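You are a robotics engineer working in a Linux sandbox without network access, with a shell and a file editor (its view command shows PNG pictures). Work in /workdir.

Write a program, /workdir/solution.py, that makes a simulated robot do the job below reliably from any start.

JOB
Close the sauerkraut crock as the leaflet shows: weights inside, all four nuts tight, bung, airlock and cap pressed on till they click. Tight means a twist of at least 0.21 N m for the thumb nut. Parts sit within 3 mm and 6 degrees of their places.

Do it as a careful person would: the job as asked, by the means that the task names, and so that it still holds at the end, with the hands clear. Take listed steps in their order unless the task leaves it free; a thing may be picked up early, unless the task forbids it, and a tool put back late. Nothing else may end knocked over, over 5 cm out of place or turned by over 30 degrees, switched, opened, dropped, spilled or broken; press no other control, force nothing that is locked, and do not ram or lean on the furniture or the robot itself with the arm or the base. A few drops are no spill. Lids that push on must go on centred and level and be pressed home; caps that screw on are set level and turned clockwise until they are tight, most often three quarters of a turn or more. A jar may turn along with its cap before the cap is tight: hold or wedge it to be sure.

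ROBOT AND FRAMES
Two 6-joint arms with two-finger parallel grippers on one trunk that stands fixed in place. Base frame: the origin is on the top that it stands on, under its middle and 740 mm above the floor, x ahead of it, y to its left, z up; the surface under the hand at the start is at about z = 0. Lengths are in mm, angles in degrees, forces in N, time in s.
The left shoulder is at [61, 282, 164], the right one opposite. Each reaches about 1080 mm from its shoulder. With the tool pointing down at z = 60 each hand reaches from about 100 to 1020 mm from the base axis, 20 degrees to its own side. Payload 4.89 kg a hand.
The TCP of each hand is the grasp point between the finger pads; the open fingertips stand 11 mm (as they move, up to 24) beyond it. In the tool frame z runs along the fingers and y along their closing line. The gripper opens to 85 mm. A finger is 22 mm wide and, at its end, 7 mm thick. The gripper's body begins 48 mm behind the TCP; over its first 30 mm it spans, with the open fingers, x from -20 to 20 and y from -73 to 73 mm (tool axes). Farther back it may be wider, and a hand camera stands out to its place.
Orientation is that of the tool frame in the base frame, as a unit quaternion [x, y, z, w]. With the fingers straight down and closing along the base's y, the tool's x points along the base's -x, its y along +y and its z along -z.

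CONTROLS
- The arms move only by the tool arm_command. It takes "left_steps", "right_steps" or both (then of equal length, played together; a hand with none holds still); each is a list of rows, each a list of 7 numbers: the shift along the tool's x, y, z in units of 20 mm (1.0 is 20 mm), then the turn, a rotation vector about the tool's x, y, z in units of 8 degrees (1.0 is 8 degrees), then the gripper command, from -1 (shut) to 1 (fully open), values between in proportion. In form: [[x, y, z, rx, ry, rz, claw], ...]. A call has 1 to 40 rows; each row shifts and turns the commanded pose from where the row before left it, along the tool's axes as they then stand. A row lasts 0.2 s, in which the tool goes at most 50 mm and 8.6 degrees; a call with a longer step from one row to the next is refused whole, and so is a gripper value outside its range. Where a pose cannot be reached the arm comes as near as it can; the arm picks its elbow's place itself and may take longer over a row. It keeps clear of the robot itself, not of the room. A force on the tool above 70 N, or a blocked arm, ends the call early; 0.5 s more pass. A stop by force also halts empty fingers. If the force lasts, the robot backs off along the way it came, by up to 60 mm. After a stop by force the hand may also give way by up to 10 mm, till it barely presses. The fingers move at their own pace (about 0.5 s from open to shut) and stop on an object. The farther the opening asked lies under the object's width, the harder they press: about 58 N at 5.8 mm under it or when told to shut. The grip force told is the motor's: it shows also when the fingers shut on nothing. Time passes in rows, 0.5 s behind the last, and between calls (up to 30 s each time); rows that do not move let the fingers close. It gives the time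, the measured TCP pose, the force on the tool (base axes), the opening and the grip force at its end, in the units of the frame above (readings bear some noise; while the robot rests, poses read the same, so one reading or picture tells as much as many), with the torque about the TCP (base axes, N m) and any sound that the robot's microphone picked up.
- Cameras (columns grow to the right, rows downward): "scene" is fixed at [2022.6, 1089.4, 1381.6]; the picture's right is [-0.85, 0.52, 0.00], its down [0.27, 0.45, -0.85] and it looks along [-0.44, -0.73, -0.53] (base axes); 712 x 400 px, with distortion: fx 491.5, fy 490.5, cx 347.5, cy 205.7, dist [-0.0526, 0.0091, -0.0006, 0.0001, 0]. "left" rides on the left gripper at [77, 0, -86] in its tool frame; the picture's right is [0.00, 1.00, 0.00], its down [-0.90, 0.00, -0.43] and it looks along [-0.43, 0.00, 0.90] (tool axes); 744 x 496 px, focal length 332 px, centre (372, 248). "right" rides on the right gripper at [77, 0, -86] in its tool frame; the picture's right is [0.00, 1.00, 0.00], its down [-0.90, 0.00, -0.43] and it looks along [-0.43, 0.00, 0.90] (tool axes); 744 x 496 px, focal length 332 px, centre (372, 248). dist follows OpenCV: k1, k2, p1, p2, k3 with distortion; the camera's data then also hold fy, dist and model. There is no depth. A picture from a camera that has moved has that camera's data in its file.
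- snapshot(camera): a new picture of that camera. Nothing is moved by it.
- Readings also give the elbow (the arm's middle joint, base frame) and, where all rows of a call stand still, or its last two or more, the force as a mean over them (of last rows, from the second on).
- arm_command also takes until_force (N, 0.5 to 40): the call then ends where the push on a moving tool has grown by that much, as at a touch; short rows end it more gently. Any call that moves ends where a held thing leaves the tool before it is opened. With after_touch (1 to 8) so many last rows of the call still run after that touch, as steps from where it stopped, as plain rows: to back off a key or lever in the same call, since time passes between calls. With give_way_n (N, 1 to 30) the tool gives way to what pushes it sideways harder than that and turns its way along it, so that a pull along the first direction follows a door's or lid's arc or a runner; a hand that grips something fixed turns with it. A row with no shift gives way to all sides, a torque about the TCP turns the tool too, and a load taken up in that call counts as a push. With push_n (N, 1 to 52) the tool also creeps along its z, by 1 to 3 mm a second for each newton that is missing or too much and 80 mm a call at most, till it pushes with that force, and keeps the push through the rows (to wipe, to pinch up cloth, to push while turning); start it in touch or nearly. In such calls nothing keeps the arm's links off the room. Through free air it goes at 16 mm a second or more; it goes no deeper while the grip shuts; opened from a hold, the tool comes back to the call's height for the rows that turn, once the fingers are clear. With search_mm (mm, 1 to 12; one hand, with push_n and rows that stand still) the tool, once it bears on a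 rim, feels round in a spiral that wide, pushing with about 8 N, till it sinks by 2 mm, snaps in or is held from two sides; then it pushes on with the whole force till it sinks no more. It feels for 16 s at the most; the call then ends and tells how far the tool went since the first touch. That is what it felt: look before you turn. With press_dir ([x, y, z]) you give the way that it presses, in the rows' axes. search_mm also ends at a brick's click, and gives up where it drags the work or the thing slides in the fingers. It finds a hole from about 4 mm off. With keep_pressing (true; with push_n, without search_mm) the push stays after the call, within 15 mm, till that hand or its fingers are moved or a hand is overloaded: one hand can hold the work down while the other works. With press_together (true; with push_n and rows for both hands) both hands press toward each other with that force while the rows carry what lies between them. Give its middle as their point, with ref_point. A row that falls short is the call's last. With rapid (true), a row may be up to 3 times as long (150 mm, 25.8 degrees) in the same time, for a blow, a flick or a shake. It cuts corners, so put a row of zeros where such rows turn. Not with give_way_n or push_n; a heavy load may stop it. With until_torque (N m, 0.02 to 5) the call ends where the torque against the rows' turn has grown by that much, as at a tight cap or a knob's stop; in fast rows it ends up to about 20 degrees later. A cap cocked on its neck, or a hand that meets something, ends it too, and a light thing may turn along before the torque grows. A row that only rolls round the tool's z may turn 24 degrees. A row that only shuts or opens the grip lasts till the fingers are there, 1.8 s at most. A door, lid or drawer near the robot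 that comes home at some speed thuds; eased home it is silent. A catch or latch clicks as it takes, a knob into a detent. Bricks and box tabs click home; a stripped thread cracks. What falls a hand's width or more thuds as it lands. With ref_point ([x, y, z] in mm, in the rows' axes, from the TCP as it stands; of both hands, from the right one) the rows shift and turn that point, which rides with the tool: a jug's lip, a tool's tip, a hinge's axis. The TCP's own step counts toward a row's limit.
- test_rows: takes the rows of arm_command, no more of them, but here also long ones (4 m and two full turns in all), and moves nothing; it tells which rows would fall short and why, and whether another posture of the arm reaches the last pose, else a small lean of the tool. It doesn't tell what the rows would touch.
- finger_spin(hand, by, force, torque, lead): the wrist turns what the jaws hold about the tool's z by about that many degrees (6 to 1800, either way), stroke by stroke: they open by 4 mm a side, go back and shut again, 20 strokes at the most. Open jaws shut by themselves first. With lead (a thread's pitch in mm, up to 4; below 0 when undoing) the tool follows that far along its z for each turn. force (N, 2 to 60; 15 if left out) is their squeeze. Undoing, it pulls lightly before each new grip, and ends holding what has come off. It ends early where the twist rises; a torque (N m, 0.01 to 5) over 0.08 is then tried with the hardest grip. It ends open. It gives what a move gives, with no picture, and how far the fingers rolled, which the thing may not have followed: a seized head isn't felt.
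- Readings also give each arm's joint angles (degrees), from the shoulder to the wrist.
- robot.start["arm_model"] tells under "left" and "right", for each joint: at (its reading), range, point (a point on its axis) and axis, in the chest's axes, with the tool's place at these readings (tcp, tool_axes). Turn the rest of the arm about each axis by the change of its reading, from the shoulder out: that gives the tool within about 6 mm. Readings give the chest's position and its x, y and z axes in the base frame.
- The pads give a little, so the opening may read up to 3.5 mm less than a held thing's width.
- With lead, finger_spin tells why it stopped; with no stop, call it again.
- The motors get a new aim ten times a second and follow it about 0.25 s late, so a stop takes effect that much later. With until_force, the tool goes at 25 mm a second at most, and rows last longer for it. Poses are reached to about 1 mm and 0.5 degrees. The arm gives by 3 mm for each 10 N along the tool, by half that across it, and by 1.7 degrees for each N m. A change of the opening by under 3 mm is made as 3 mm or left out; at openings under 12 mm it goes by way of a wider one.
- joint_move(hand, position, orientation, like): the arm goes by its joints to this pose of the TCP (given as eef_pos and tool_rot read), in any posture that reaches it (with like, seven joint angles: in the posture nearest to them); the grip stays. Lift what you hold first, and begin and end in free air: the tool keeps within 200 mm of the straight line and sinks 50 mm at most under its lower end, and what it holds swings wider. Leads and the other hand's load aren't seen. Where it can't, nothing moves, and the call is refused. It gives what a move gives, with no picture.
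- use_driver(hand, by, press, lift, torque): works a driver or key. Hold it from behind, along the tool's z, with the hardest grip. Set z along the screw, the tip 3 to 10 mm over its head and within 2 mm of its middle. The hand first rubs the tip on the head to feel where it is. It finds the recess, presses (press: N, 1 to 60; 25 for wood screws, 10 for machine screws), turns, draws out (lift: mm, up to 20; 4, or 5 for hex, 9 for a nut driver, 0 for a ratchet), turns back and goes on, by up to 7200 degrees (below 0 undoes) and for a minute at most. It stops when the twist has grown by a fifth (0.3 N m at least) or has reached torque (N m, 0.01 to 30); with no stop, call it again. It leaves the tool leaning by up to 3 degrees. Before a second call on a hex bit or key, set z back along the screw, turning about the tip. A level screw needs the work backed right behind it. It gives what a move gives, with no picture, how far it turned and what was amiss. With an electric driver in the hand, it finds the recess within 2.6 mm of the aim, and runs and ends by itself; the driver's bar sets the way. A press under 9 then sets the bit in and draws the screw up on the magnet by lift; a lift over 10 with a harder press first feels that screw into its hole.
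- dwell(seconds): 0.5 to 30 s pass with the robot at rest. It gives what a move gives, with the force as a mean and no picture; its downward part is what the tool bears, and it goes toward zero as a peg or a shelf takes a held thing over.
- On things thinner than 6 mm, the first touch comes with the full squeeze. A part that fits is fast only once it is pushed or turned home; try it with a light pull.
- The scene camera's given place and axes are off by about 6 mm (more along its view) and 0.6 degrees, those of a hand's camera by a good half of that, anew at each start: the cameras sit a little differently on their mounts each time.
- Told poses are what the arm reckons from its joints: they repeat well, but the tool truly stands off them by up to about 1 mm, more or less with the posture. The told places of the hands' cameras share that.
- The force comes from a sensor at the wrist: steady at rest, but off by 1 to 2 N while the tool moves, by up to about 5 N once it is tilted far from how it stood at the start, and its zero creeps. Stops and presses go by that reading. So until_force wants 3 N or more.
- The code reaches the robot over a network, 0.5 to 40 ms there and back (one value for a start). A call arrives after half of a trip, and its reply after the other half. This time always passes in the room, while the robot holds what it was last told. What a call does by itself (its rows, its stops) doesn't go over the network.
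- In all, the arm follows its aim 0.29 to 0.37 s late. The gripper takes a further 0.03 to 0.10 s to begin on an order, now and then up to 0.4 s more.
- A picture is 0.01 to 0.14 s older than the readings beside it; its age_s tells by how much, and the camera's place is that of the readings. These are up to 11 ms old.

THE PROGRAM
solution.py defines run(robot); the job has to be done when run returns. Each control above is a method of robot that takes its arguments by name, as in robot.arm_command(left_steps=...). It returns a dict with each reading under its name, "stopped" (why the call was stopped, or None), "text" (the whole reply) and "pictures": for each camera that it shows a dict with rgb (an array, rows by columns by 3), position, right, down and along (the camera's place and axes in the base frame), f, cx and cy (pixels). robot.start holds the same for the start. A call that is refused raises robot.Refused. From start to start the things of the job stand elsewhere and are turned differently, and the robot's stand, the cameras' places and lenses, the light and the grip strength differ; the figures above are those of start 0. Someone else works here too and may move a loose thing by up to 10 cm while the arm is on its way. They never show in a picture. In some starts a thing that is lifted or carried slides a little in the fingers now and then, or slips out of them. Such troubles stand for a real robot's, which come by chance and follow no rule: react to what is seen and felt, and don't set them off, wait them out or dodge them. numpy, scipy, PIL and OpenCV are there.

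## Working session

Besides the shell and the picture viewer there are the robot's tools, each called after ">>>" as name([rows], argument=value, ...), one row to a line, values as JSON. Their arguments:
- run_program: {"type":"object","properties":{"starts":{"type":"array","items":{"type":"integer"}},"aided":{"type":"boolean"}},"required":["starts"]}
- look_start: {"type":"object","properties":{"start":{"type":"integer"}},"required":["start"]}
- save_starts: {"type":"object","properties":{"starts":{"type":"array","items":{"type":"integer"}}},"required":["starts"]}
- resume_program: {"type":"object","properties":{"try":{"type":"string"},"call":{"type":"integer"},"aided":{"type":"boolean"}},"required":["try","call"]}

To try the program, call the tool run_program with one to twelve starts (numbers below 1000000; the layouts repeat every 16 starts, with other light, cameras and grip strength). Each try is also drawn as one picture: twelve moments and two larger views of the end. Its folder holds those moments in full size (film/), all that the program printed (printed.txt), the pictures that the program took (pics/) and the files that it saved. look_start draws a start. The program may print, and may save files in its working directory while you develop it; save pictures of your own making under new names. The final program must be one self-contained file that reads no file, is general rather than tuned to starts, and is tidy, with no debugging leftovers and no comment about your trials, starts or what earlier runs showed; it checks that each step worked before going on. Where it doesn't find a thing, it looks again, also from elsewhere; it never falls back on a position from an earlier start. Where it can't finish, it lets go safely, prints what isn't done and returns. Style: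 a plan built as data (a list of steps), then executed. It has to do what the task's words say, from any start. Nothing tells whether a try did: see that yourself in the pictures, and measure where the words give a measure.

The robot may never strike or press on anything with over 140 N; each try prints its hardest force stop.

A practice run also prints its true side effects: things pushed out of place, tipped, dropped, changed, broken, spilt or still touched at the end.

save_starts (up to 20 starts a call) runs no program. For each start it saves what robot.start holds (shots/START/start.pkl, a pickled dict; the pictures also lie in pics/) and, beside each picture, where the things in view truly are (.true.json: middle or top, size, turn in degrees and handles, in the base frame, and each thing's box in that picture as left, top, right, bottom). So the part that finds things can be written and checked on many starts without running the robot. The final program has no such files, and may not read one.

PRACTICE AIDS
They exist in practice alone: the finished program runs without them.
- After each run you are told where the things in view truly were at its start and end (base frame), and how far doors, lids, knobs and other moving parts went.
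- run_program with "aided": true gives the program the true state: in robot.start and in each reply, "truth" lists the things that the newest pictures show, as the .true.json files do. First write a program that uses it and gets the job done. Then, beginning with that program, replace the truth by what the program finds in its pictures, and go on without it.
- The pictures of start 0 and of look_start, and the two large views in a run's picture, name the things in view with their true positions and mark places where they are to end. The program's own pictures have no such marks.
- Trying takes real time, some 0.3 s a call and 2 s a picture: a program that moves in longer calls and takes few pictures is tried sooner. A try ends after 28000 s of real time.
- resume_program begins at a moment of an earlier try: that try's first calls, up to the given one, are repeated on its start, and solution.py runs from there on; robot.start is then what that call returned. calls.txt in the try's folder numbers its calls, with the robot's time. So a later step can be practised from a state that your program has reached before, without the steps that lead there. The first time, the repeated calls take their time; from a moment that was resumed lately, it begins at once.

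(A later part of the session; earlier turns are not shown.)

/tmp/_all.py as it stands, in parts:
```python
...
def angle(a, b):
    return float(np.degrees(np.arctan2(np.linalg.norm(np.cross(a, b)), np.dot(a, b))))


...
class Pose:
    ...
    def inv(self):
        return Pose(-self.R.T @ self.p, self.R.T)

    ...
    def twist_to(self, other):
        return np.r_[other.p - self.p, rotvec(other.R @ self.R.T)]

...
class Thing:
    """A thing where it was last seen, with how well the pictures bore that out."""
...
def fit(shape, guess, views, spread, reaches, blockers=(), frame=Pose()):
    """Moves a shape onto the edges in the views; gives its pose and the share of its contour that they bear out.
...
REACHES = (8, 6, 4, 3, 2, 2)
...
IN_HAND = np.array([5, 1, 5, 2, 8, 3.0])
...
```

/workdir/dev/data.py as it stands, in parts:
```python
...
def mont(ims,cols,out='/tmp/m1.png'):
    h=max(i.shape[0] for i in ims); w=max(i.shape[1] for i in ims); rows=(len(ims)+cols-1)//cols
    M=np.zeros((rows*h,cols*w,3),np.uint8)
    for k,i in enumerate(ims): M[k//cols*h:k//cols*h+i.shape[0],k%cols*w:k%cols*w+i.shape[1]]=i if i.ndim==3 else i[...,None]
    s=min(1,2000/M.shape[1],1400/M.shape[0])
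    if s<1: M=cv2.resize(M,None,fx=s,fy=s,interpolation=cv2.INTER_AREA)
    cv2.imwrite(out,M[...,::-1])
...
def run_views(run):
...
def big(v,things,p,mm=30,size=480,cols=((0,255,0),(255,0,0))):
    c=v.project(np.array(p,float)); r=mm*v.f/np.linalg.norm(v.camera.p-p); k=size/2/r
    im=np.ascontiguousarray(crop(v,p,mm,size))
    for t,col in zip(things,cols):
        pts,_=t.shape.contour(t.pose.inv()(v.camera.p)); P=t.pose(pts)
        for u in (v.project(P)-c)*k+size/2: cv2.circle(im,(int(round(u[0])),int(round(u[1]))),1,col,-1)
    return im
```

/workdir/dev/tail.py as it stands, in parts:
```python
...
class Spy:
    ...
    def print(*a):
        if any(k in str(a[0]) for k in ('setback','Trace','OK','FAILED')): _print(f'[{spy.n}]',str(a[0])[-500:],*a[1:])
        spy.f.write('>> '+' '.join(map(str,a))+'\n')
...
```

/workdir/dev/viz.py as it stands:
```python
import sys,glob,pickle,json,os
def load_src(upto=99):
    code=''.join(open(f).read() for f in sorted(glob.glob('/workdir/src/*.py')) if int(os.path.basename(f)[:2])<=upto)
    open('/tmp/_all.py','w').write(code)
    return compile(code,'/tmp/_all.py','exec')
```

```bash
cd /workdir; cat dev/build.py dev/tail.py dev/tr.sh dev/data.py
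```

```text
"""build.py [final] | [stop=N] [resume=runs/xxx:step]"""
import sys,glob,pickle
code=''.join(open(f).read() for f in sorted(glob.glob('/workdir/src/*.py')))
A=dict(a.split('=') if '=' in a else (a,1) for a in sys.argv[1:])
if 'final' not in A:
    res=None
    if 'resume' in A:
        d,st=A['resume'].split(':'); res=(f'/workdir/runs/{d}/state.pkl',int(st)); print('resume at call',pickle.load(open(res[0],'rb'))[int(st)][0])
    code+=f"\nRESUME={res!r}\nSTOP={A.get('stop')}\n"+open('/workdir/dev/tail.py').read()
    if 'extra' in A: code+=open(A['extra']).read()
compile(code,'solution.py','exec'); open('/workdir/solution.py','w').write(code); print(len(code.split('\n')),'lines')


# ---- dev tail
import pickle, time, traceback, os
np.set_printoptions(suppress=True,precision=1,linewidth=200)
PLACES=[*WEIGHTS,GASKET,LID,*NUTS,BUNG,CUP,FLOAT,CAP]
class Spy:
    def __init__(s,robot,n=0):
        s.r,s.start,s.Refused,s.n,s.f,s.truth,s.t=robot,robot.start,robot.Refused,n,open('trace.txt','w'),{},0
        s.views=[]; s.note(robot.start)
    def note(s,r):
        for t in r.get('truth') or []:
            L=s.truth.setdefault(t['name'],[]); key=(tuple(t['centre']),t.get('tilt'))
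            if not any(np.abs(np.array(c)-t['centre']).max()<1.5 and abs((ti or 0)-(t.get('tilt') or 0))<2 for c,ti in L):
                L.append(key); s.f.write(f"      T {t['name']} {t['centre']} yaw {t.get('yaw')} tilt {t.get('tilt')} z {t.get('foot_top_z')}\n")
    def __getattr__(s,name):
        def call(**kw):
            r=getattr(s.r,name)(**kw); s.n+=1; s.t=r.get('time',s.t)
            side='left' if 'left_steps' in kw or 'left' in (kw.get('hand'),kw.get('camera')) else 'right'
            opts={k:(len(v) if k.endswith('steps') else v) for k,v in kw.items() if k not in('hand','press_dir')}
            extra=[l for l in r['text'].split('\n') if l.strip() and not l.startswith(('left','right','chest','time','truth'))]
            if name=='snapshot': s.f.write(f"{s.n} snap {side}\n")
            else: s.f.write(f"{s.n} t={s.t} {name[:6]} {opts} p={r[side+'_eef_pos']} w={r[side+'_width']} g={r[side+'_gripper_force']} F={r[side+'_ft_force']} {' | '.join(extra)[:170]}\n")
            s.note(r); s.f.flush()
            return r
        return call
def pk(p): return (p.p,p.R)
def dump(job):
    return dict(arms=[dict(mount=pk(a.mount),camera=pk(a.camera),parked=a.parked,opening=a.opening) for a in job.arms],
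        start={k:job.arms[0].robot.start0[k] for k in ('arm_model','chest position','chest axes')},
        active=job.arms.index(job.active) if job.active else None,surveys=job.surveys,calibrated=job.calibrated,
        crock=job.crock and pk(job.crock.pose),others=[(t.kind,pk(t.pose),t.score) for t in job.others],
        fitted=[(PLACES.index(p),pk(t.pose)) for p,t in job.fitted.items()],clicked=[PLACES.index(p) for p in job.clicked],
        turned={PLACES.index(p):v for p,v in job.turned.items()})
def restore(spy,d):
    st=dict(spy.start); st.update(d['start']); st['pictures']={s:spy.snapshot(camera=s)['pictures'][s] for s in ('left','right')}
    spy.start=spy.start0=st; job=Job(spy)
    for a,e in zip(job.arms,d['arms']): a.mount,a.camera,a.parked,a.opening=Pose(*e['mount']),Pose(*e['camera']),e['parked'],e['opening']
    job.active=None if d['active'] is None else job.arms[d['active']]; job.surveys,job.calibrated=d['surveys'],d['calibrated']
    job.crock=Thing('crock',Pose(*d['crock'])); job.others=[Thing(k,Pose(*p),sc) for k,p,sc in d['others']]
    job.fitted={PLACES[i]:Thing(PLACES[i].kind,Pose(*p)) for i,p in d['fitted']}; job.clicked={PLACES[i] for i in d['clicked']}
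    job.turned={PLACES[i]:v for i,v in d['turned'].items()}
    return job
_look=Arm.look
def look(arm):
    v=_look(arm); arm.robot.views.append((arm.robot.n,arm.side,pk(v.told),pk(v.mount),pk(v.tool),v.width,arm.held and (arm.held.kind,pk(arm.hold)))); return v
Arm.look=look
_print=print
def run(robot):
    global print
    first=0; T0=time.time()
    if RESUME:
        S=pickle.load(open(RESUME[0],'rb')); first=RESUME[1]; n,d=S[first]
        spy=Spy(robot,n); job=restore(spy,d)
    else:
        spy=Spy(robot); spy.start0=spy.start; job=Job(spy)
    def print(*a):
        if any(k in str(a[0]) for k in ('setback','Trace','OK','FAILED')): _print(f'[{spy.n}]',str(a[0])[-500:],*a[1:])
        spy.f.write('>> '+' '.join(map(str,a))+'\n')
    S={}; ok=True
    try:
        for i,step in list(enumerate(PLAN))[first:STOP]:
            S[i]=(spy.n,dump(job)); pickle.dump(S,open('state.pkl','wb'))
            spy.f.write(f'==== step {i} at call {spy.n}\n')
            ok=carry_out(job,*step)
            if i==0:
                spy.f.write(str([Pose().twist_to(a.mount) for a in job.arms])+'\n')
                for t in job.stack+job.others: spy.f.write(f'   S {t.kind} {t.pose(t.shape.bounds.mean(0)) if t.kind!="leaflet" else t.pose.p} yaw {t.pose.yaw:.0f} tilt {t.pose.tilt:.0f} {t.score:.2f}\n')
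            if not ok: break
        S[i+1]=(spy.n,dump(job)); pickle.dump(S,open('state.pkl','wb'))
        job.recover()
    except Exception:
        print(traceback.format_exc()); ok=False
    pickle.dump(spy.views,open('views.pkl','wb'))
    print('OK' if ok else 'FAILED',f'sim {spy.t:.0f} real {time.time()-T0:.0f} calls {spy.n}')
#!/bin/bash
# tr.sh run from to
awk -v a=$2 -v b=$3 '{ if ($1 ~ /^[0-9]+$/) n=$1; if (n>=a && n<=b && $2!="snap") print }' /workdir/runs/$1/trace.txt | sed "s/arm_co //; s/_steps'//; s/'//g; s/stopped in row/STOP/; s/the force on the tool changed by as much as was asked.*/touch/; s/; the commanded pose.*//; s/until_force/uf/; s/ F=\[/ [/; s/, /,/g" | sed "s/stops so far[^|]*//" | cut -c1-170
import sys; sys.path.insert(0,'/workdir/dev')
from viz import *
exec(load_src(int(os.environ.get('UPTO',99))))
np.set_printoptions(suppress=True,precision=1,linewidth=190)
def views_of(LOG):
    out=[]
    for tag,side,rgb,p,R,mp,mR,tp,tR,w in LOG:
        v=View(dict(rgb=rgb,position=p,right=R[:,0],down=R[:,1],along=R[:,2],f=332.,cx=372,cy=248),Pose(mp,mR),Pose(tp,tR),w); v.tag=tag; v.side=side; out.append(v)
    return out
def survey(s):
    LOG,T=pickle.load(open(glob.glob(f'/workdir/runs/01[56]_start{16+s}/log.pkl')[0],'rb'))
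    return views_of(LOG),T
def mont(ims,cols,out='/tmp/m1.png'):
    h=max(i.shape[0] for i in ims); w=max(i.shape[1] for i in ims); rows=(len(ims)+cols-1)//cols
    M=np.zeros((rows*h,cols*w,3),np.uint8)
    for k,i in enumerate(ims): M[k//cols*h:k//cols*h+i.shape[0],k%cols*w:k%cols*w+i.shape[1]]=i if i.ndim==3 else i[...,None]
    s=min(1,2000/M.shape[1],1400/M.shape[0])
    if s<1: M=cv2.resize(M,None,fx=s,fy=s,interpolation=cv2.INTER_AREA)
    cv2.imwrite(out,M[...,::-1])
def calibrated(s):
    f=f'/tmp/cache/cal{s}.pkl'
    V,T=survey(s)
    if not os.path.exists(f):
        c=[t for t in T if 'kraut' in t['name']][0]; M={}
        for side in ('left','right'):
            C=[v for v in V if v.side==side and v.tag=='cal']; m=mount_from_fingers(C[0])
            for v in C: v.mount=m
            m2,ck=calibrate(C,upright(*c['centre'][:2],0,c['yaw'])); M[side]=(m2.p,m2.R,m.p)
            print(s,side,m.p,Pose().twist_to(m2),ck.p-c['centre'],round(ck.yaw-c['yaw'],1))
        pickle.dump(M,open(f,'wb'))
    M=pickle.load(open(f,'rb'))
    for v in V: v.mount=Pose(*M[v.side][:2]); v.rough=Pose(M[v.side][2])
    return V,T
def crop(v,p,mm=45,size=200):
    c=v.project(np.array(p,float)); r=mm*v.f/np.linalg.norm(v.camera.p-p); k=size/2/r
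    return cv2.warpAffine(v.rgb,np.array([[k,0,size/2-k*c[0]],[0,k,size/2-k*c[1]]]),(size,size),flags=cv2.INTER_CUBIC)
def overlay(v,things,col=(0,255,0),im=None):
    im=v.rgb.copy() if im is None else im
    for t in things:
        pts,_=t.shape.contour(t.pose.inv()(v.camera.p)); P=t.pose(pts); P=P[v.shows(P)]
        for u in v.project(P): im[int(round(u[1])),int(round(u[0]))]=col
    return im
NAME={'kraut crock':'crock','crock leaflet':'leaflet','lid tray':'tray','airlock tray':'tray','stoneware weight':'weight','crock gasket':'gasket','crock lid':'lid','airlock cap':'cap','airlock float':'float','thumb nut':'nut','airlock cup':'cup','rubber bung':'bung'}
def run_views(run):
    out={}
    for n,side,told,mount,tool,w,held in pickle.load(open(f'/workdir/runs/{run}/views.pkl','rb')):
        f=f'/workdir/runs/{run}/pics/{n:03d}_{side}.png'
        if not os.path.exists(f): continue
        def mk(f=f,told=told,mount=mount,tool=tool,w=w,held=held,side=side):
            R=told[1]; v=View(dict(rgb=cv2.imread(f)[...,::-1],position=told[0],right=R[:,0],down=R[:,1],along=R[:,2],f=332.,cx=372,cy=248),Pose(*mount),Pose(*tool),w)
            v.side=side; v.held=held and Thing(held[0],v.tool@Pose(*held[1]).inv()); return v
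        mk.held=held and held[0]; out[n]=mk
    return out
def big(v,things,p,mm=30,size=480,cols=((0,255,0),(255,0,0))):
    c=v.project(np.array(p,float)); r=mm*v.f/np.linalg.norm(v.camera.p-p); k=size/2/r
    im=np.ascontiguousarray(crop(v,p,mm,size))
    for t,col in zip(things,cols):
        pts,_=t.shape.contour(t.pose.inv()(v.camera.p)); P=t.pose(pts)
        for u in (v.project(P)-c)*k+size/2: cv2.circle(im,(int(round(u[0])),int(round(u[1]))),1,col,-1)
    return im
```

```bash
cd /workdir; ls runs/018_start0/pics | head -30; ls runs/018_start0/pics | wc -l; grep -c snap runs/018_start0/trace.txt; head -30 runs/018_start0/calls.txt | cut -c1-160; python3 -c "
import pickle
V=pickle.load(open('runs/018_start0/views.pkl','rb')); print(len(V),[(v[0],v[1]) for v in V[:14]])"; cat dev/viz.py
```

```text
000_left.json
000_left.png
000_right.json
000_right.png
000_scene.json
000_scene.png
003_left.json
003_left.png
006_left.json
006_left.png
011_right.json
011_right.png
013_right.json
013_right.png
017_left.json
017_left.png
019_left.json
019_left.png
022_left.json
022_left.png
026_right.json
026_right.png
029_right.json
029_right.png
031_right.json
031_right.png
034_right.json
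034_right.png
036_right.json
036_right.png
302
159
1 0.8 s arm_command
2 3.1 s arm_command
3 3.1 s snapshot
4 5.1 s arm_command
5 5.2 s snapshot
6 7.8 s arm_command
7 8.9 s arm_command
8 11.1 s arm_command
9 11.1 s snapshot
10 13.2 s arm_command
11 13.2 s snapshot
12 15.9 s arm_command
13 23.0 s arm_command
14 23.0 s snapshot
15 26.1 s arm_command
16 26.1 s snapshot
17 29.2 s arm_command
18 29.2 s snapshot
19 35.3 s arm_command
20 39.2 s arm_command
21 39.2 s snapshot
22 42.3 s arm_command
23 42.3 s snapshot
24 45.6 s arm_command
25 45.6 s snapshot
26 72.0 s arm_command
27 72.0 s snapshot
28 75.9 s arm_command
29 75.9 s snapshot
30 77.4 s arm_command
148 [(3, 'left'), (5, 'left'), (9, 'right'), (11, 'right'), (14, 'left'), (16, 'left'), (18, 'left'), (21, 'right'), (23, 'right'), (25, 'right'), (27, 'right'), (29, 'right'), (36, 'right'), (38, 'right')]
import sys,glob,pickle,json,os
def load_src(upto=99):
    code=''.join(open(f).read() for f in sorted(glob.glob('/workdir/src/*.py')) if int(os.path.basename(f)[:2])<=upto)
    open('/tmp/_all.py','w').write(code)
    return compile(code,'/tmp/_all.py','exec')
```

```bash
cd /workdir; python3 - <<'E'
s=open('dev/data.py').read()
s=s.replace("""    for n,side,told,mount,tool,w,held in pickle.load(open(f'/workdir/runs/{run}/views.pkl','rb')):
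        f=f'/workdir/runs/{run}/pics/{n:03d}_{side}.png'
        if not os.path.exists(f): continue
""","""    VV=pickle.load(open(f'/workdir/runs/{run}/views.pkl','rb'))
    FF=sorted(glob.glob(f'/workdir/runs/{run}/pics/*_left.png')+glob.glob(f'/workdir/runs/{run}/pics/*_right.png'),key=lambda f:int(os.path.basename(f).split('_')[0]))[-len(VV):]
    for (n,side,told,mount,tool,w,held),f in zip(VV,FF):
        assert side in f
""")
open('dev/data.py','w').write(s)
E
cat > dev/t_inhand.py <<'E'
from data import *
ims=[]
for run in sys.argv[1:]:
    R=run_views(run)
    ns=[n for n in R if R[n].held in ('nut','bung') and (n-2 in R and R[n-2].held)]
    for n in ns:
        v=R[n](); h=v.held
        f,sc=fit(h.shape,h.pose,[v],IN_HAND,REACHES,frame=v.tool)
        print(run,n,h.kind,(v.tool.inv()@h.pose).twist_to(v.tool.inv()@f),round(sc,2),'lean',round(angle(v.tool.axis,-Z)))
        ims.append(big(v,[h,Thing(h.kind,f)],h.middle,24,480))
mont(ims[:12],4)
E
export OMP_NUM_THREADS=1; cd dev; python3 t_inhand.py 018_start0 018_start13 018_start2
```

```text
018_start0 127 nut [ 0.6 -0.2 -0.1 -0.2  2.7  0.1] 0.65 lean 15
018_start0 165 nut [0.  0.5 0.3 0.1 3.  0.1] 0.7 lean 15
018_start0 204 nut [-0.3 -0.2  0.9 -0.3  1.4  0. ] 0.68 lean 15
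018_start0 241 nut [ 0.3  0.2 -0.3  0.3  4.1 -0.2] 0.58 lean 15
018_start0 367 bung [-1.9  0.9  1.6  0.8  0.1  0. ] 0.54 lean 0
018_start0 416 bung [-1.8 -0.1  2.  -0.1 -0.   0. ] 0.52 lean 0
018_start13 161 nut [-0.2  0.3  1.6  0.6  4.8  0.2] 0.74 lean 0
018_start13 199 nut [-1.5  0.   2.4 -0.1  2.7 -0.2] 0.74 lean 1
018_start2 163 nut [-0.9 -0.3  0.9  0.1  5.3  0.4] 0.68 lean 0
018_start2 212 nut [-2.1 -0.9  0.3 -0.8 -1.9  1.2] 0.64 lean 0
018_start2 290 nut [-2.3  0.4  2.3  0.8  2.  -0.9] 0.63 lean 0
```

View /tmp/m1.png

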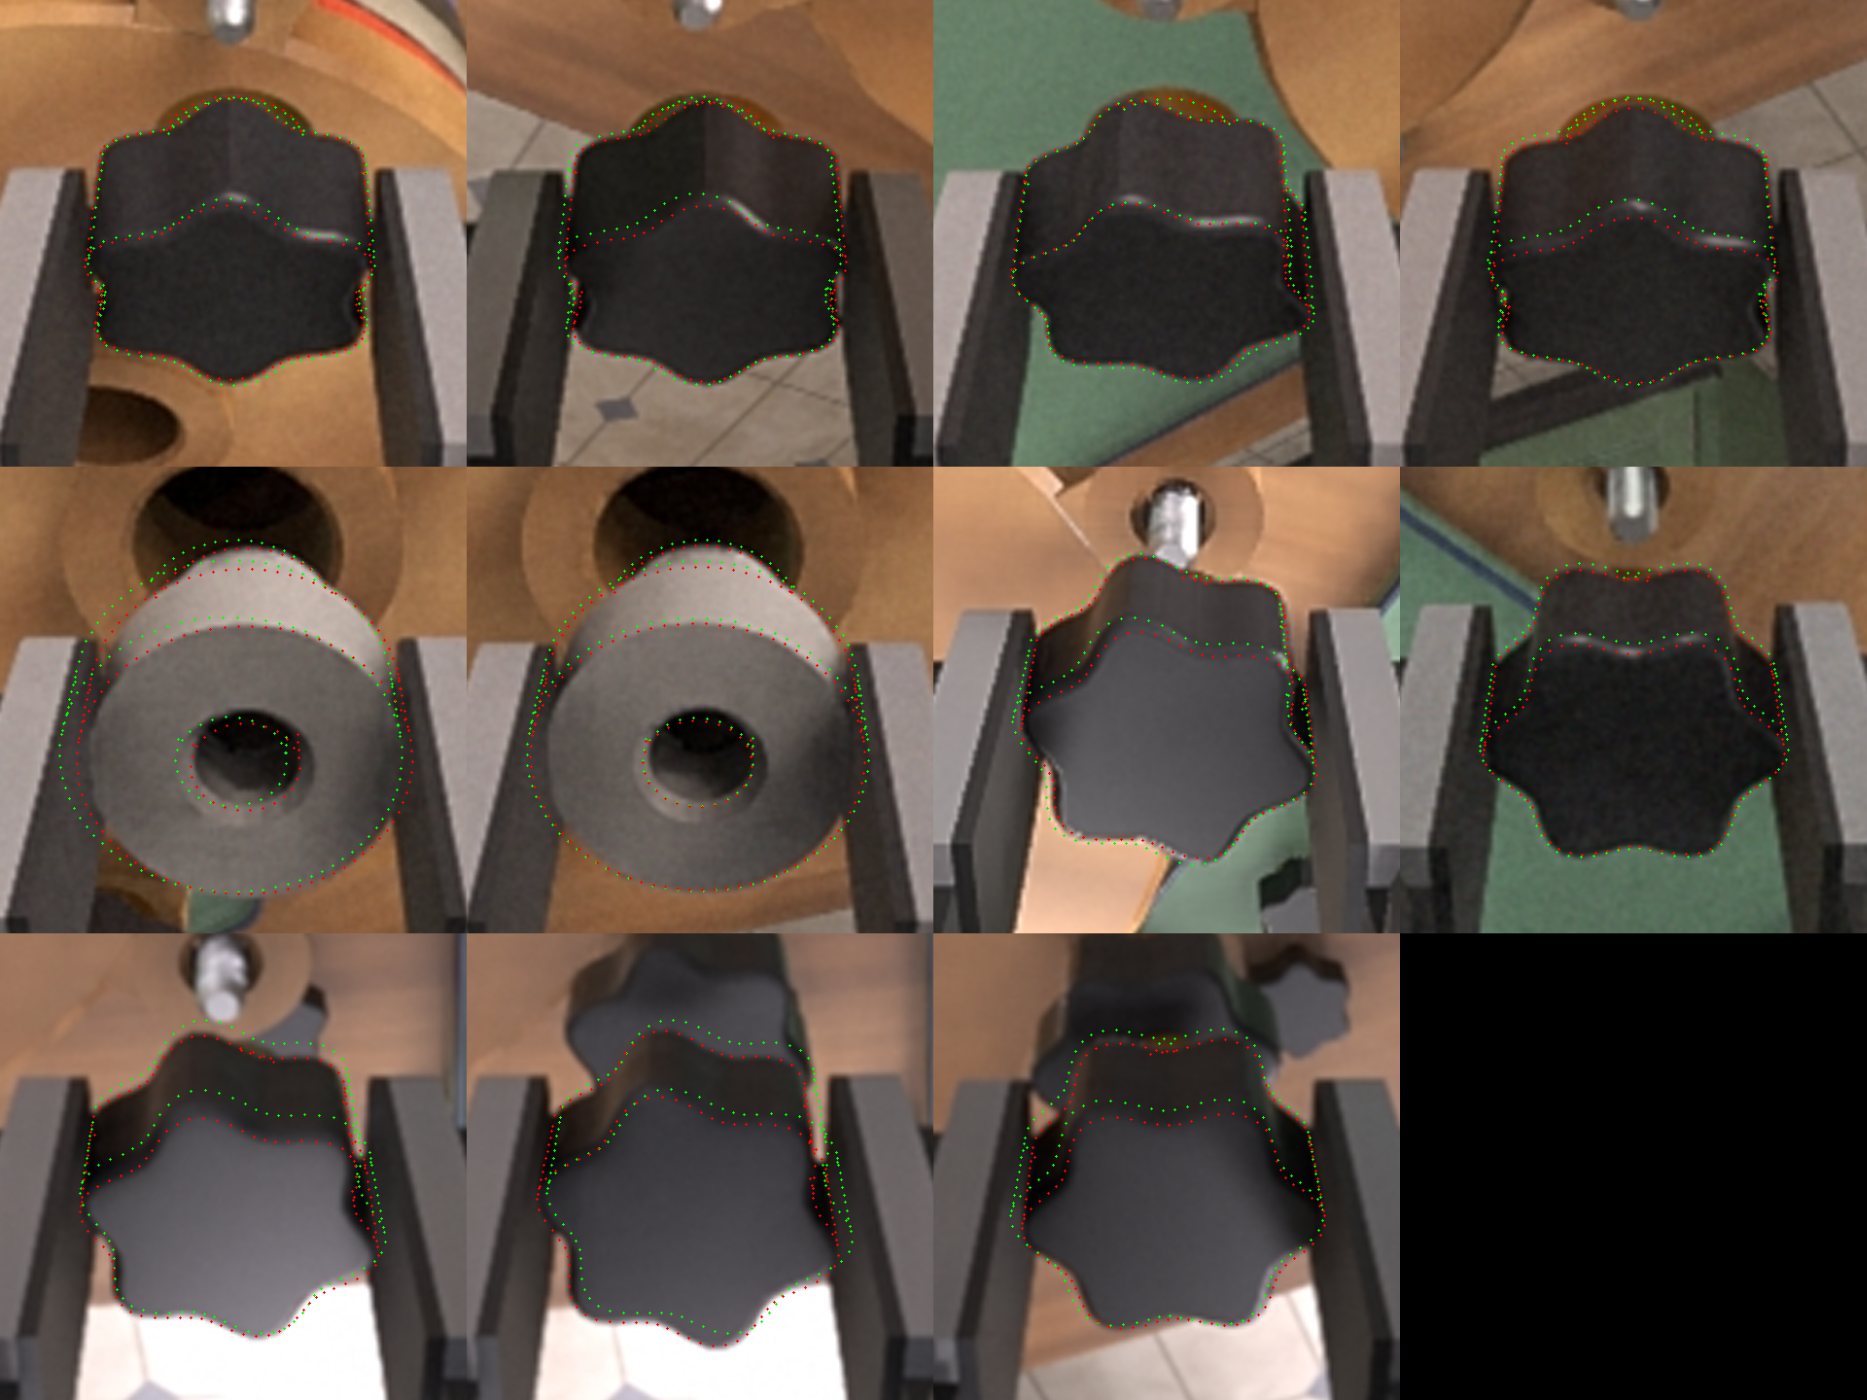

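```bash
cd /workdir; dev/tr.sh 018_start0 118 140; echo ......; dev/tr.sh 018_start13 150 204; 
```

```text
119 t=243.3 {left: 1} p=[639.8,264.8,105.5] w=85.2 g=0.0 [-0.2,0.3,0.2] 
120 t=244.5 {left: 1} p=[639.7,264.7,105.5] w=40.3 g=0.1 [0.1,-0.1,0.4] 
121 t=248.7 {left: 18,uf: 5} p=[650.5,278.3,38.1] w=40.3 g=0.0 [-0.3,-0.3,0.4] the left upper arm leant on something,up to 5 N
122 t=249.8 {left: 1} p=[650.5,278.3,38.2] w=29.5 g=57.6 [-0.3,-0.3,0.8] 
123 t=252.0 {left: 8} p=[639.5,264.4,105.4] w=29.5 g=57.7 [-0.4,-0.6,-0.7] 
      T thumb nut [643.0,268.0,81.0] yaw -9.0 tilt 0 z [71.0,91.0]
      T airlock cup [529.0,347.0,21.0] yaw 115.0 tilt 90 z [1.0,41.0]
124 t=256.4 {left: 19} p=[487.6,95.5,265.3] w=29.5 g=58.3 [0.0,0.7,-0.5] 
      T thumb nut [492.0,93.0,241.0] yaw -92.0 tilt 0 z [231.0,251.0]
      T crock leaflet [205.0,40.0,133.0] yaw 95.0 tilt 0 z [0.0,265.0]
126 t=257.7 {left: 3} p=[458.6,113.2,215.1] w=29.5 g=57.5 [0.0,0.4,-0.2] 
      T thumb nut [463.0,111.0,191.0] yaw -92.0 tilt 0 z [181.0,201.0]
>>   in hand [ 0.6 -0.2 -0.1 -0.2  2.7  0.1] (0.65)
128 t=258.7 {left: 1} p=[458.3,112.1,215.5] w=29.5 g=57.8 [0.2,0.3,0.0] 
      T thumb nut [463.0,109.0,192.0] yaw -91.0 tilt 3 z [181.0,203.0]
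129 t=260.5 {left: 6,uf: 4} p=[458.3,112.0,197.5] w=29.5 g=58.2 [-0.1,0.3,0.3] 
      T thumb nut [463.0,109.0,174.0] yaw -91.0 tilt 3 z [163.0,185.0]
130 t=262.3 {left: 7,uf: 4} p=[458.1,112.1,188.6] w=29.5 g=57.7 [0.1,-0.3,0.0] STOP 6 (left hand): touch
      T thumb nut [463.0,109.0,165.0] yaw -91.0 tilt 0 z [155.0,175.0]
>>   touch at -0.4
131 t=263.3 {left: 1} p=[458.0,112.1,188.5] w=40.3 g=0.1 [0.2,0.0,0.1] 
132 t=265.1 {left: 6} p=[457.7,112.0,258.5] w=40.3 g=0.0 [0.4,0.4,-1.2] 
133 t=266.3 {left: 1} p=[457.7,112.0,258.3] w=85.2 g=0.1 [0.0,0.3,-1.2] 
135 t=270.4 {left: 17} p=[460.1,97.7,250.2] w=85.2 g=0.1 [0.2,0.0,0.1] 
>>   nut: off by [-0.4 -0.5  5.6] mm,tilted 0.9,turned 0.0 degrees (0.66)
137 t=274.4 {left: 15} p=[461.7,108.9,231.4] w=85.2 g=0.0 [-0.1,0.1,0.1] 
139 t=275.2 {left: 1,uf: 8} p=[461.6,108.9,231.3] w=85.2 g=0.2 [-0.2,-0.1,0.3] 
......
151 t=329.3 {right: 21,uf: 8} p=[642.2,-53.1,101.6] w=85.2 g=0.1 [0.1,0.1,0.2] 
153 t=331.3 {right: 1} p=[641.1,-53.0,100.6] w=85.2 g=0.0 [0.4,0.2,0.3] 
154 t=332.6 {right: 1} p=[641.1,-53.0,100.6] w=40.4 g=0.1 [0.2,0.4,0.4] 
155 t=336.9 {right: 18,uf: 5} p=[641.5,-52.7,31.2] w=40.4 g=0.1 [0.1,0.1,0.1] 
156 t=338.0 {right: 1} p=[641.5,-52.7,31.2] w=28.3 g=46.6 [0.0,0.3,0.2] 
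157 t=340.1 {right: 7} p=[640.8,-53.1,100.9] w=28.3 g=46.9 [0.1,0.3,-0.1] 
      T thumb nut [640.0,-54.0,80.0] yaw 169.0 tilt 0 z [70.0,90.0]
158 t=343.2 {right: 12} p=[467.0,100.6,251.0] w=28.3 g=46.7 [0.5,-0.2,0.2] 
      T thumb nut [466.0,100.0,230.0] yaw 153.0 tilt 0 z [219.0,240.0]
160 t=344.6 {right: 3} p=[434.0,89.9,212.0] w=28.3 g=47.0 [0.3,0.4,0.3] 
      T thumb nut [433.0,90.0,191.0] yaw 153.0 tilt 0 z [181.0,201.0]
>>   in hand [-0.2  0.3  1.6  0.6  4.8  0.2] (0.74)
162 t=345.6 {right: 1} p=[432.0,88.0,211.7] w=28.3 g=47.0 [0.7,0.1,0.0] 
      T thumb nut [433.0,88.0,190.0] yaw 152.0 tilt 5 z [179.0,202.0]
163 t=347.5 {right: 6,uf: 4} p=[432.0,88.2,195.2] w=28.3 g=47.0 [0.5,0.2,0.1] 
      T thumb nut [433.0,89.0,174.0] yaw 152.0 tilt 5 z [162.0,186.0]
164 t=349.5 {right: 7,uf: 4} p=[432.2,88.2,186.0] w=28.3 g=46.9 [0.6,0.0,0.5] STOP 7 (right hand): touch
      T thumb nut [433.0,89.0,165.0] yaw 153.0 tilt 0 z [155.0,175.0]
>>   touch at -1.7
165 t=350.6 {right: 1} p=[432.2,88.2,185.9] w=39.6 g=0.1 [0.6,0.3,0.2] 
166 t=352.5 {right: 6} p=[431.6,87.9,255.8] w=39.6 g=0.0 [0.4,0.0,-0.2] 
167 t=353.8 {right: 1} p=[431.6,87.9,255.9] w=85.2 g=0.0 [0.5,0.5,0.0] 
169 t=357.8 {right: 16} p=[433.0,100.8,252.2] w=85.2 g=0.0 [0.5,0.0,0.2] 
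>>   nut: off by [0.3 0.2 6. ] mm,tilted 1.4,turned 0.0 degrees (0.68)
171 t=362.2 {right: 17} p=[433.0,88.6,230.2] w=85.2 g=0.0 [0.2,0.1,0.6] 
173 t=363.1 {right: 1,uf: 8} p=[433.1,88.7,230.2] w=85.2 g=0.1 [0.6,0.0,0.3] 
175 t=364.1 {right: 1} p=[433.8,88.2,230.1] w=85.2 g=0.2 [0.3,0.3,0.3] 
176 t=365.5 {right: 1} p=[434.0,88.2,230.0] w=40.0 g=0.2 [0.0,0.5,0.3] 
177 t=368.6 {right: 12,uf: 5} p=[434.1,88.4,184.2] w=40.0 g=0.0 [0.1,0.0,0.5] 
178 t=438.3 finger {by: 1620.0,lead: 1.0,torque: 0.08} p=[432.2,88.3,181.4] w=44.4 g=0.1 [0.3,0.1,0.7] fingers rolled: 1040.0 | strokes: 7
      T thumb nut [432.0,88.0,162.0] yaw -166.0 tilt 0 z [152.0,172.0]
179 t=489.1 finger {by: 580.0,lead: 1.0,torque: 0.08} p=[432.0,88.4,179.5] w=44.4 g=0.0 [0.3,-0.2,0.4] fingers rolled: 580.0 | strokes: 5
      T thumb nut [432.0,88.0,160.0] yaw -25.0 tilt 0 z [150.0,170.0]
>>   nut turned by 1620 degrees,1620 in all
180 t=490.0 {right: 1} p=[432.0,88.4,179.5] w=44.4 g=0.0 [0.2,-0.1,0.4] 
181 t=491.5 {right: 4} p=[432.1,88.4,249.7] w=44.4 g=0.2 [0.3,0.1,0.3] 
182 t=493.3 {right: 1} p=[432.1,88.4,249.6] w=85.2 g=0.0 [0.2,-0.1,0.2] 
184 t=497.2 {right: 16} p=[430.1,99.6,248.0] w=85.2 g=0.1 [0.2,-0.2,0.5] 
>>   nut: off by [0.2 0.1 1.1] mm,tilted 1.0,turned 0.0 degrees (0.68)
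==== step 6 at call 185
>> start nut 2 on its stud
186 t=504.3 {right: 17} p=[289.4,-310.9,648.3] w=85.2 g=0.1 [0.4,0.1,0.0] 
187 t=508.6 {left: 18} p=[654.1,77.2,204.3] w=85.2 g=0.2 [-0.2,0.4,-0.3] 
189 t=513.5 {left: 21,uf: 8} p=[655.9,78.6,102.0] w=85.2 g=0.1 [-0.1,0.4,-0.1] 
191 t=516.6 {left: 1} p=[654.5,79.8,101.2] w=85.2 g=0.1 [-0.2,0.2,-0.1] 
192 t=517.7 {left: 1} p=[654.4,79.6,101.0] w=40.4 g=0.0 [0.1,0.1,-0.1] 
193 t=522.0 {left: 18,uf: 5} p=[654.4,79.4,30.7] w=40.4 g=0.1 [-0.2,0.3,-0.1] 
194 t=523.2 {left: 1} p=[654.4,79.5,30.7] w=29.5 g=46.5 [-0.2,0.1,0.2] 
195 t=525.3 {left: 7} p=[654.2,79.2,100.7] w=29.5 g=46.4 [0.1,0.4,-0.4] 
      T thumb nut [654.0,79.0,80.0] yaw 160.0 tilt 0 z [70.0,90.0]
196 t=528.0 {left: 10} p=[578.2,-50.8,254.4] w=29.5 g=47.0 [-0.3,0.3,-0.3] 
      T thumb nut [578.0,-51.0,234.0] yaw 154.0 tilt 0 z [224.0,244.0]
198 t=529.3 {left: 3} p=[559.0,-22.3,214.4] w=29.5 g=47.0 [-0.4,-0.1,-0.3] 
      T thumb nut [559.0,-22.0,194.0] yaw 154.0 tilt 0 z [184.0,204.0]
>>   in hand [-1.5  0.   2.4 -0.1  2.7 -0.2] (0.74)
200 t=530.4 {left: 1} p=[557.0,-19.8,214.7] w=29.5 g=46.1 [-0.2,0.3,-0.2] 
      T thumb nut [557.0,-21.0,194.0] yaw 154.0 tilt 3 z [183.0,205.0]
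201 t=532.5 {left: 7,uf: 4} p=[557.4,-20.2,195.4] w=29.5 g=46.9 [-0.2,0.0,-0.2] 
      T thumb nut [558.0,-21.0,175.0] yaw 154.0 tilt 3 z [164.0,186.0]
202 t=534.2 {left: 7,uf: 4} p=[557.7,-20.3,189.3] w=29.5 g=46.5 [0.9,-0.8,-0.9] STOP 6 (left hand): touch
      T thumb nut [558.0,-21.0,169.0] yaw 154.0 tilt 3 z [158.0,180.0]
>>   touch at 1.4
203 t=535.0 {left: 1} p=[560.8,-23.6,202.0] w=40.4 g=0.0 [-0.5,0.1,-0.2] heard: thud,thud,thud,thud | | STOP 1 (left hand): the force on the tool passed its limit at 312 
      T kraut crock [475.0,19.0,81.0] yaw 113.0 tilt 0 z [0.0,161.0]
      T stoneware weight [502.0,30.0,106.0] yaw -63.0 tilt 0 z [88.0,124.0]
      T stoneware weight [448.0,9.0,106.0] yaw 112.0 tilt 0 z [88.0,124.0]
      T crock gasket [475.0,19.0,134.0] yaw 159.0 tilt 0 z [130.0,137.0]
      T crock lid [475.0,18.0,152.0] yaw 113.0 tilt 0 z [137.0,167.0]
      T thumb nut [325.0,590.0,45.0] yaw 95.0 tilt 57 z [23.0,67.0]
      T thumb nut [397.0,51.0,160.0] yaw -7.0 tilt 0 z [150.0,170.0]
204 t=536.9 {left: 6} p=[560.9,-23.6,272.1] w=40.4 g=0.2 [-0.2,0.0,-0.2] heard: thud,thud,thud,thud | 
      T thumb nut [859.0,1036.0,-725.0] yaw -25.0 tilt 90 z [-742.0,-708.0]
      T airlock cup [533.0,358.0,21.0] yaw -109.0 tilt 90 z [1.0,41.0]
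```

```bash
cd /workdir; for r in 018_start0 018_start2 018_start13; do grep -h -A6 "in hand" runs/$r/trace.txt | grep -E "in hand|touch at|push_n|T thumb" | cut -c1-230; echo; done | head -70
```

```text
>>   in hand [-0.1 -0.3  1.1 -0.2 -0.4 -0.6] (0.65)
>>   touch at -1.0
>>   in hand [-0.7 -0.5 -0.4 -0.9 -0.6  0.6] (0.67)
>>   touch at 0.7
>>   in hand [-1.4 -0.7 -0.4 -0.9 -0.   0.4] (0.71)
>>   in hand [ 0.5  0.1  0.1 -0.2  0.3  0.1] (0.56)
>>   touch at 0.1
>>   in hand [ 0.6 -0.2 -0.1 -0.2  2.7  0.1] (0.65)
      T thumb nut [463.0, 109.0, 192.0] yaw -91.0 tilt 3 z [181.0, 203.0]
      T thumb nut [463.0, 109.0, 174.0] yaw -91.0 tilt 3 z [163.0, 185.0]
      T thumb nut [463.0, 109.0, 165.0] yaw -91.0 tilt 0 z [155.0, 175.0]
>>   in hand [0.  0.5 0.3 0.1 3.  0.1] (0.70)
      T thumb nut [580.0, -11.0, 194.0] yaw -150.0 tilt 3 z [183.0, 205.0]
      T thumb nut [580.0, -11.0, 173.0] yaw -150.0 tilt 3 z [162.0, 184.0]
      T thumb nut [580.0, -12.0, 170.0] yaw -150.0 tilt 3 z [160.0, 181.0]
>>   in hand [-0.3 -0.2  0.9 -0.3  1.4  0. ] (0.68)
      T thumb nut [461.0, -10.0, 173.0] yaw -151.0 tilt 1 z [163.0, 184.0]
      T thumb nut [460.0, -10.0, 165.0] yaw -151.0 tilt 0 z [155.0, 175.0]
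>>   touch at -1.2
>>   in hand [ 0.3  0.2 -0.3  0.3  4.1 -0.2] (0.58)
      T thumb nut [582.0, 107.0, 195.0] yaw 149.0 tilt 4 z [184.0, 206.0]
      T thumb nut [582.0, 107.0, 173.0] yaw 149.0 tilt 4 z [162.0, 184.0]
      T thumb nut [582.0, 107.0, 170.0] yaw 149.0 tilt 4 z [159.0, 181.0]
>>   in hand [-1.9  0.9  1.6  0.8  0.1  0. ] (0.54)
>>   in hand [-1.8 -0.1  2.  -0.1 -0.   0. ] (0.52)
>>   touch at 0.9

>>   in hand [-0.   0.2  1.8 -0.5 -0.7 -0.6] (0.62)
>>   in hand [-0.7  0.2  1.4  0.3 -0.3  0.9] (0.68)
>>   touch at -1.2
>>   in hand [-0.6 -0.5 -0.3 -0.9  0.4 -0. ] (0.65)
>>   touch at -0.1
>>   in hand [-0.1  0.6  0.1 -0.2  0.7  0. ] (0.55)
>>   touch at -0.3
>>   in hand [-0.9 -0.3  0.9  0.1  5.3  0.4] (0.68)
      T thumb nut [558.0, 84.0, 191.0] yaw -171.0 tilt 5 z [179.0, 203.0]
      T thumb nut [559.0, 84.0, 174.0] yaw -171.0 tilt 5 z [163.0, 186.0]
      T thumb nut [559.0, 84.0, 166.0] yaw -171.0 tilt 5 z [155.0, 178.0]
>>   in hand [-2.1 -0.9  0.3 -0.8 -1.9  1.2] (0.64)
      T thumb nut [558.0, 84.0, 193.0] yaw -170.0 tilt 4 z [182.0, 205.0]
      T thumb nut [558.0, 84.0, 185.0] yaw -170.0 tilt 4 z [174.0, 197.0]
215 t=475.6 arm_co {'left_steps': 8, 'push_n': 8, 'search_mm': 3} p=[554.9, 86.1, 205.0] w=28.4 g=59.0 F=[-1.3, -1.5, 8.1] the left tool went since the first touch: [-2.5, 1.8, -0.7]
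      T thumb nut [555.0, 86.0, 185.0] yaw -171.0 tilt 1 z [174.0, 195.0]
>>   in hand [-2.3  0.4  2.3  0.8  2.  -0.9] (0.63)
      T thumb nut [558.0, 84.0, 191.0] yaw -170.0 tilt 2 z [181.0, 202.0]
      T thumb nut [558.0, 84.0, 185.0] yaw -170.0 tilt 2 z [174.0, 195.0]
293 t=698.2 arm_co {'left_steps': 8, 'push_n': 8, 'search_mm': 3} p=[559.4, 84.3, 205.8] w=29.6 g=58.8 F=[-1.9, 4.0, 7.2] the left tool went since the first touch: [3.2, 0.3, -0.4]
      T thumb nut [561.0, 85.0, 184.0] yaw -170.0 tilt 1 z [174.0, 195.0]

>>   in hand [-0.6  0.2  1.6 -0.6 -1.   0.2] (0.61)
>>   touch at -0.7
>>   in hand [ 0.  -0.6 -0.1 -0.7 -0.2  0.7] (0.68)
>>   touch at 0.2
>>   in hand [-0.5 -0.5 -0.6 -0.7  0.2  0.4] (0.72)
>>   touch at 0.9
>>   in hand [ 0.3  0.2 -0.6  0.1 -0.5  0. ] (0.58)
>>   touch at 0.8
>>   in hand [-0.2  0.3  1.6  0.6  4.8  0.2] (0.74)
      T thumb nut [433.0, 88.0, 190.0] yaw 152.0 tilt 5 z [179.0, 202.0]
      T thumb nut [433.0, 89.0, 174.0] yaw 152.0 tilt 5 z [162.0, 186.0]
      T thumb nut [433.0, 89.0, 165.0] yaw 153.0 tilt 0 z [155.0, 175.0]
>>   in hand [-1.5  0.   2.4 -0.1  2.7 -0.2] (0.74)
      T thumb nut [557.0, -21.0, 194.0] yaw 154.0 tilt 3 z [183.0, 205.0]
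      T thumb nut [558.0, -21.0, 175.0] yaw 154.0 tilt 3 z [164.0, 186.0]
      T thumb nut [558.0, -21.0, 169.0] yaw 154.0 tilt 3 z [158.0, 180.0]
```

```bash
cd /workdir; dev/tr.sh 018_start0 165 172; echo ...; dev/tr.sh 018_start0 241 248; echo ...;  dev/tr.sh 018_start0 353 385;  echo ...; dev/tr.sh 018_start2 163 176
```

```text
>>   in hand [0.  0.5 0.3 0.1 3.  0.1] (0.70)
166 t=439.3 {right: 1} p=[575.5,-13.0,217.2] w=29.5 g=58.5 [0.7,0.5,0.1] 
      T thumb nut [580.0,-11.0,194.0] yaw -150.0 tilt 3 z [183.0,205.0]
167 t=441.3 {right: 7,uf: 4} p=[575.7,-13.1,196.1] w=29.5 g=57.5 [0.7,0.9,0.3] 
      T thumb nut [580.0,-11.0,173.0] yaw -150.0 tilt 3 z [162.0,184.0]
168 t=442.7 {right: 7,uf: 4} p=[575.6,-13.2,193.5] w=29.5 g=57.4 [0.3,0.4,0.1] STOP 4 (right hand): touch
      T thumb nut [580.0,-12.0,170.0] yaw -150.0 tilt 3 z [160.0,181.0]
169 t=445.9 {right: 8,push_n: 8,search_mm: 3} p=[575.4,-13.6,188.2] w=29.5 g=57.5 [0.0,1.0,-0.1] the right tool went since the first touch: [0.1,0.0,-5.3] | STOP 8 (right
      T thumb nut [579.0,-12.0,165.0] yaw -150.0 tilt 0 z [155.0,175.0]
>>   touch at -0.2
170 t=446.9 {right: 1} p=[575.4,-13.6,188.1] w=40.3 g=0.1 [0.1,0.7,-0.7] 
171 t=448.8 {right: 6} p=[575.0,-13.7,257.8] w=40.3 g=0.0 [0.7,0.7,-0.5] 
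172 t=450.0 {right: 1} p=[575.1,-13.7,257.6] w=85.2 g=0.0 [0.6,0.4,-0.2] 
...
>>   in hand [ 0.3  0.2 -0.3  0.3  4.1 -0.2] (0.58)
242 t=799.0 {left: 1} p=[575.8,111.0,218.1] w=29.5 g=58.0 [0.0,0.0,0.0] 
      T thumb nut [582.0,107.0,195.0] yaw 149.0 tilt 4 z [184.0,206.0]
243 t=801.2 {left: 8,uf: 4} p=[575.8,111.0,196.2] w=29.5 g=57.8 [0.0,0.7,-0.3] 
      T thumb nut [582.0,107.0,173.0] yaw 149.0 tilt 4 z [162.0,184.0]
244 t=802.7 {left: 7,uf: 4} p=[575.8,110.5,193.2] w=29.5 g=57.5 [-0.3,-0.1,0.1] STOP 5 (left hand): touch
      T thumb nut [582.0,107.0,170.0] yaw 149.0 tilt 4 z [159.0,181.0]
245 t=809.6 {left: 8,push_n: 8,search_mm: 3} p=[576.4,112.3,188.0] w=29.5 g=57.8 [-3.1,-3.7,0.2] the left tool went since the first touch: [0.7,1.8,-4.9] | STOP 8 (left h
      T stoneware weight [497.0,48.0,106.0] yaw 90.0 tilt 0 z [88.0,124.0]
      T stoneware weight [553.0,48.0,106.0] yaw -89.0 tilt 0 z [88.0,124.0]
      T crock gasket [524.0,49.0,134.0] yaw 132.0 tilt 0 z [130.0,137.0]
      T crock lid [524.0,49.0,152.0] yaw 91.0 tilt 0 z [137.0,167.0]
      T thumb nut [582.0,109.0,165.0] yaw 149.0 tilt 0 z [155.0,175.0]
      T thumb nut [583.0,-10.0,160.0] yaw 31.0 tilt 0 z [150.0,170.0]
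      T thumb nut [464.0,-11.0,160.0] yaw 32.0 tilt 0 z [150.0,170.0]
>>   touch at -0.4
246 t=811.0 {left: 1} p=[576.5,112.3,188.0] w=40.3 g=0.0 [-0.1,0.1,-0.5] 
247 t=812.8 {left: 6} p=[577.3,113.1,257.8] w=40.3 g=0.2 [0.0,0.4,-0.8] 
248 t=814.0 {left: 1} p=[577.3,113.1,257.7] w=85.2 g=0.0 [0.0,0.2,-1.0] 
...
353 t=1269.5 {left: 4} p=[585.3,104.9,249.2] w=42.7 g=0.0 [0.1,0.1,-0.7] 
==== step 10 at call 353
>> press the bung into the lid
354 t=1275.7 {left: 14} p=[444.8,202.2,215.9] w=42.7 g=0.1 [0.4,-0.4,-0.5] 
355 t=1276.8 {left: 1} p=[444.8,202.2,215.7] w=85.2 g=0.2 [0.2,-0.5,-0.5] 
357 t=1281.6 {left: 21,uf: 8} p=[444.9,202.2,112.8] w=85.2 g=0.0 [-0.3,-0.3,-0.3] 
359 t=1283.1 {left: 1} p=[445.6,201.7,111.8] w=85.2 g=0.2 [0.2,-0.4,-0.4] 
360 t=1284.3 {left: 1} p=[445.7,201.7,111.8] w=42.5 g=0.0 [0.1,-0.4,0.0] 
361 t=1288.5 {left: 18,uf: 5} p=[446.0,202.1,41.5] w=42.5 g=0.0 [0.2,-0.2,-0.3] 
362 t=1289.5 {left: 1} p=[446.0,202.1,41.9] w=29.5 g=7.5 [0.0,-0.1,0.9] 
363 t=1291.5 {left: 7} p=[445.5,202.2,111.6] w=29.3 g=7.7 [0.1,-0.1,-1.2] 
      T rubber bung [445.0,203.0,85.0] yaw 22.0 tilt 0 z [74.0,97.0]
364 t=1294.7 {left: 12} p=[555.6,29.0,258.9] w=29.3 g=8.2 [-0.2,0.2,-0.5] 
      T rubber bung [556.0,29.0,233.0] yaw 52.0 tilt 0 z [221.0,244.0]
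366 t=1295.9 {left: 3} p=[526.0,49.1,221.5] w=29.3 g=7.9 [0.0,-0.6,-0.3] 
      T rubber bung [526.0,49.0,195.0] yaw 52.0 tilt 0 z [184.0,207.0]
>>   in hand [-1.9  0.9  1.6  0.8  0.1  0. ] (0.54)
368 t=1296.9 {left: 1} p=[523.2,48.5,221.2] w=29.3 g=7.5 [0.3,0.2,-0.7] 
      T rubber bung [524.0,49.0,195.0] yaw 52.0 tilt 1 z [183.0,207.0]
369 t=1298.8 {left: 6,uf: 4} p=[522.2,48.6,206.1] w=31.7 g=25.1 [0.1,-0.4,-0.3] 
      T rubber bung [523.0,49.0,180.0] yaw 52.0 tilt 1 z [168.0,192.0]
370 t=1300.1 {left: 7,uf: 4} p=[522.5,48.2,202.8] w=31.7 g=24.6 [0.4,-1.0,-0.4] STOP 4 (left hand): touch
      T rubber bung [523.0,49.0,177.0] yaw 52.0 tilt 1 z [165.0,189.0]
371 t=1303.3 {left: 8,push_n: 8,search_mm: 3} p=[524.0,47.0,192.8] w=31.7 g=24.1 [-0.3,-0.1,1.6] the left tool went since the first touch: [0.7,-0.6,-7.5] | STOP 8 (left 
      T rubber bung [524.0,48.0,167.0] yaw 52.0 tilt 1 z [155.0,179.0]
>>   touch at -5.2
>>   setback: the bung does not go to its place
372 t=1305.5 {left: 8} p=[443.9,201.2,232.3] w=31.7 g=25.1 [0.3,0.0,-0.7] 
      T rubber bung [444.0,201.0,206.0] yaw 22.0 tilt 1 z [195.0,218.0]
373 t=1311.1 {left: 25,uf: 5} p=[444.8,201.5,110.4] w=31.7 g=24.6 [-0.1,-0.3,-0.4] 
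374 t=1316.6 {left: 25,uf: 4} p=[444.9,201.4,41.6] w=31.7 g=25.2 [-0.1,-0.2,0.5] STOP 25 (left hand): touch
375 t=1317.6 {left: 1} p=[444.8,201.4,41.6] w=42.0 g=0.0 [0.0,0.1,-0.4] 
376 t=1319.5 {left: 6} p=[444.3,201.3,111.6] w=42.0 g=0.1 [0.5,-0.3,-0.9] 
377 t=1323.7 {left: 18} p=[288.6,310.1,649.9] w=42.0 g=0.0 [-0.2,-0.1,-0.7] 
378 t=1325.3 {left: 1} p=[288.6,310.1,649.8] w=85.2 g=0.1 [-0.1,-0.3,-0.7] 
379 t=1327.9 {left: 10} p=[419.5,220.4,400.5] w=85.2 g=0.1 [-1.1,0.1,-0.5] 
381 t=1330.6 {left: 10} p=[550.7,220.0,411.1] w=85.2 g=0.1 [-0.4,0.4,-0.7] 
383 t=1333.7 {left: 12} p=[291.4,310.4,651.0] w=85.2 g=0.0 [-0.2,-0.1,-0.3] 
384 t=1334.5 {right: 1} p=[290.3,-309.5,650.6] w=85.2 g=0.1 [1.0,0.5,0.0] 
385 t=1337.2 {right: 10} p=[420.9,-221.0,399.7] w=85.2 g=0.2 [0.2,0.4,1.0] 
...
>>   in hand [-0.9 -0.3  0.9  0.1  5.3  0.4] (0.68)
164 t=348.6 {left: 1} p=[554.5,84.2,212.5] w=28.4 g=58.5 [-0.6,0.8,-0.2] 
      T thumb nut [558.0,84.0,191.0] yaw -171.0 tilt 5 z [179.0,203.0]
165 t=350.4 {left: 6,uf: 4} p=[554.7,83.9,195.9] w=28.4 g=57.7 [-0.1,-0.1,-0.2] 
      T thumb nut [559.0,84.0,174.0] yaw -171.0 tilt 5 z [163.0,186.0]
166 t=352.3 {left: 7,uf: 4} p=[555.2,84.1,188.1] w=28.4 g=58.3 [0.2,0.3,-0.3] STOP 7 (left hand): touch
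      T thumb nut [559.0,84.0,166.0] yaw -171.0 tilt 5 z [155.0,178.0]
>>   touch at 0.5
167 t=353.4 {left: 1} p=[554.3,84.1,187.9] w=40.8 g=0.1 [0.3,1.0,-0.6] 
      T thumb nut [559.0,84.0,165.0] yaw -171.0 tilt 0 z [155.0,175.0]
168 t=355.2 {left: 6} p=[553.8,84.2,258.2] w=40.8 g=0.0 [-0.4,-0.1,-0.7] 
169 t=356.2 {left: 1} p=[553.8,84.2,258.1] w=85.2 g=0.0 [-0.4,-0.2,-0.6] 
171 t=360.1 {left: 16} p=[561.4,72.6,250.0] w=85.2 g=0.0 [0.2,1.3,0.3] 
>>   nut: off by [-2.1 -0.4  6.2] mm,tilted 6.1,turned 0.0 degrees (0.62)
>>   setback: the nut does not sit at its place
173 t=364.1 {left: 16} p=[289.2,310.4,650.3] w=85.2 g=0.1 [0.1,0.5,-0.8] 
174 t=364.9 {left: 1} p=[289.5,310.4,650.2] w=85.2 g=0.2 [0.1,0.8,-0.8] 
175 t=367.6 {left: 10} p=[419.3,219.9,399.7] w=85.2 g=0.0 [2.4,0.5,1.5] 
```

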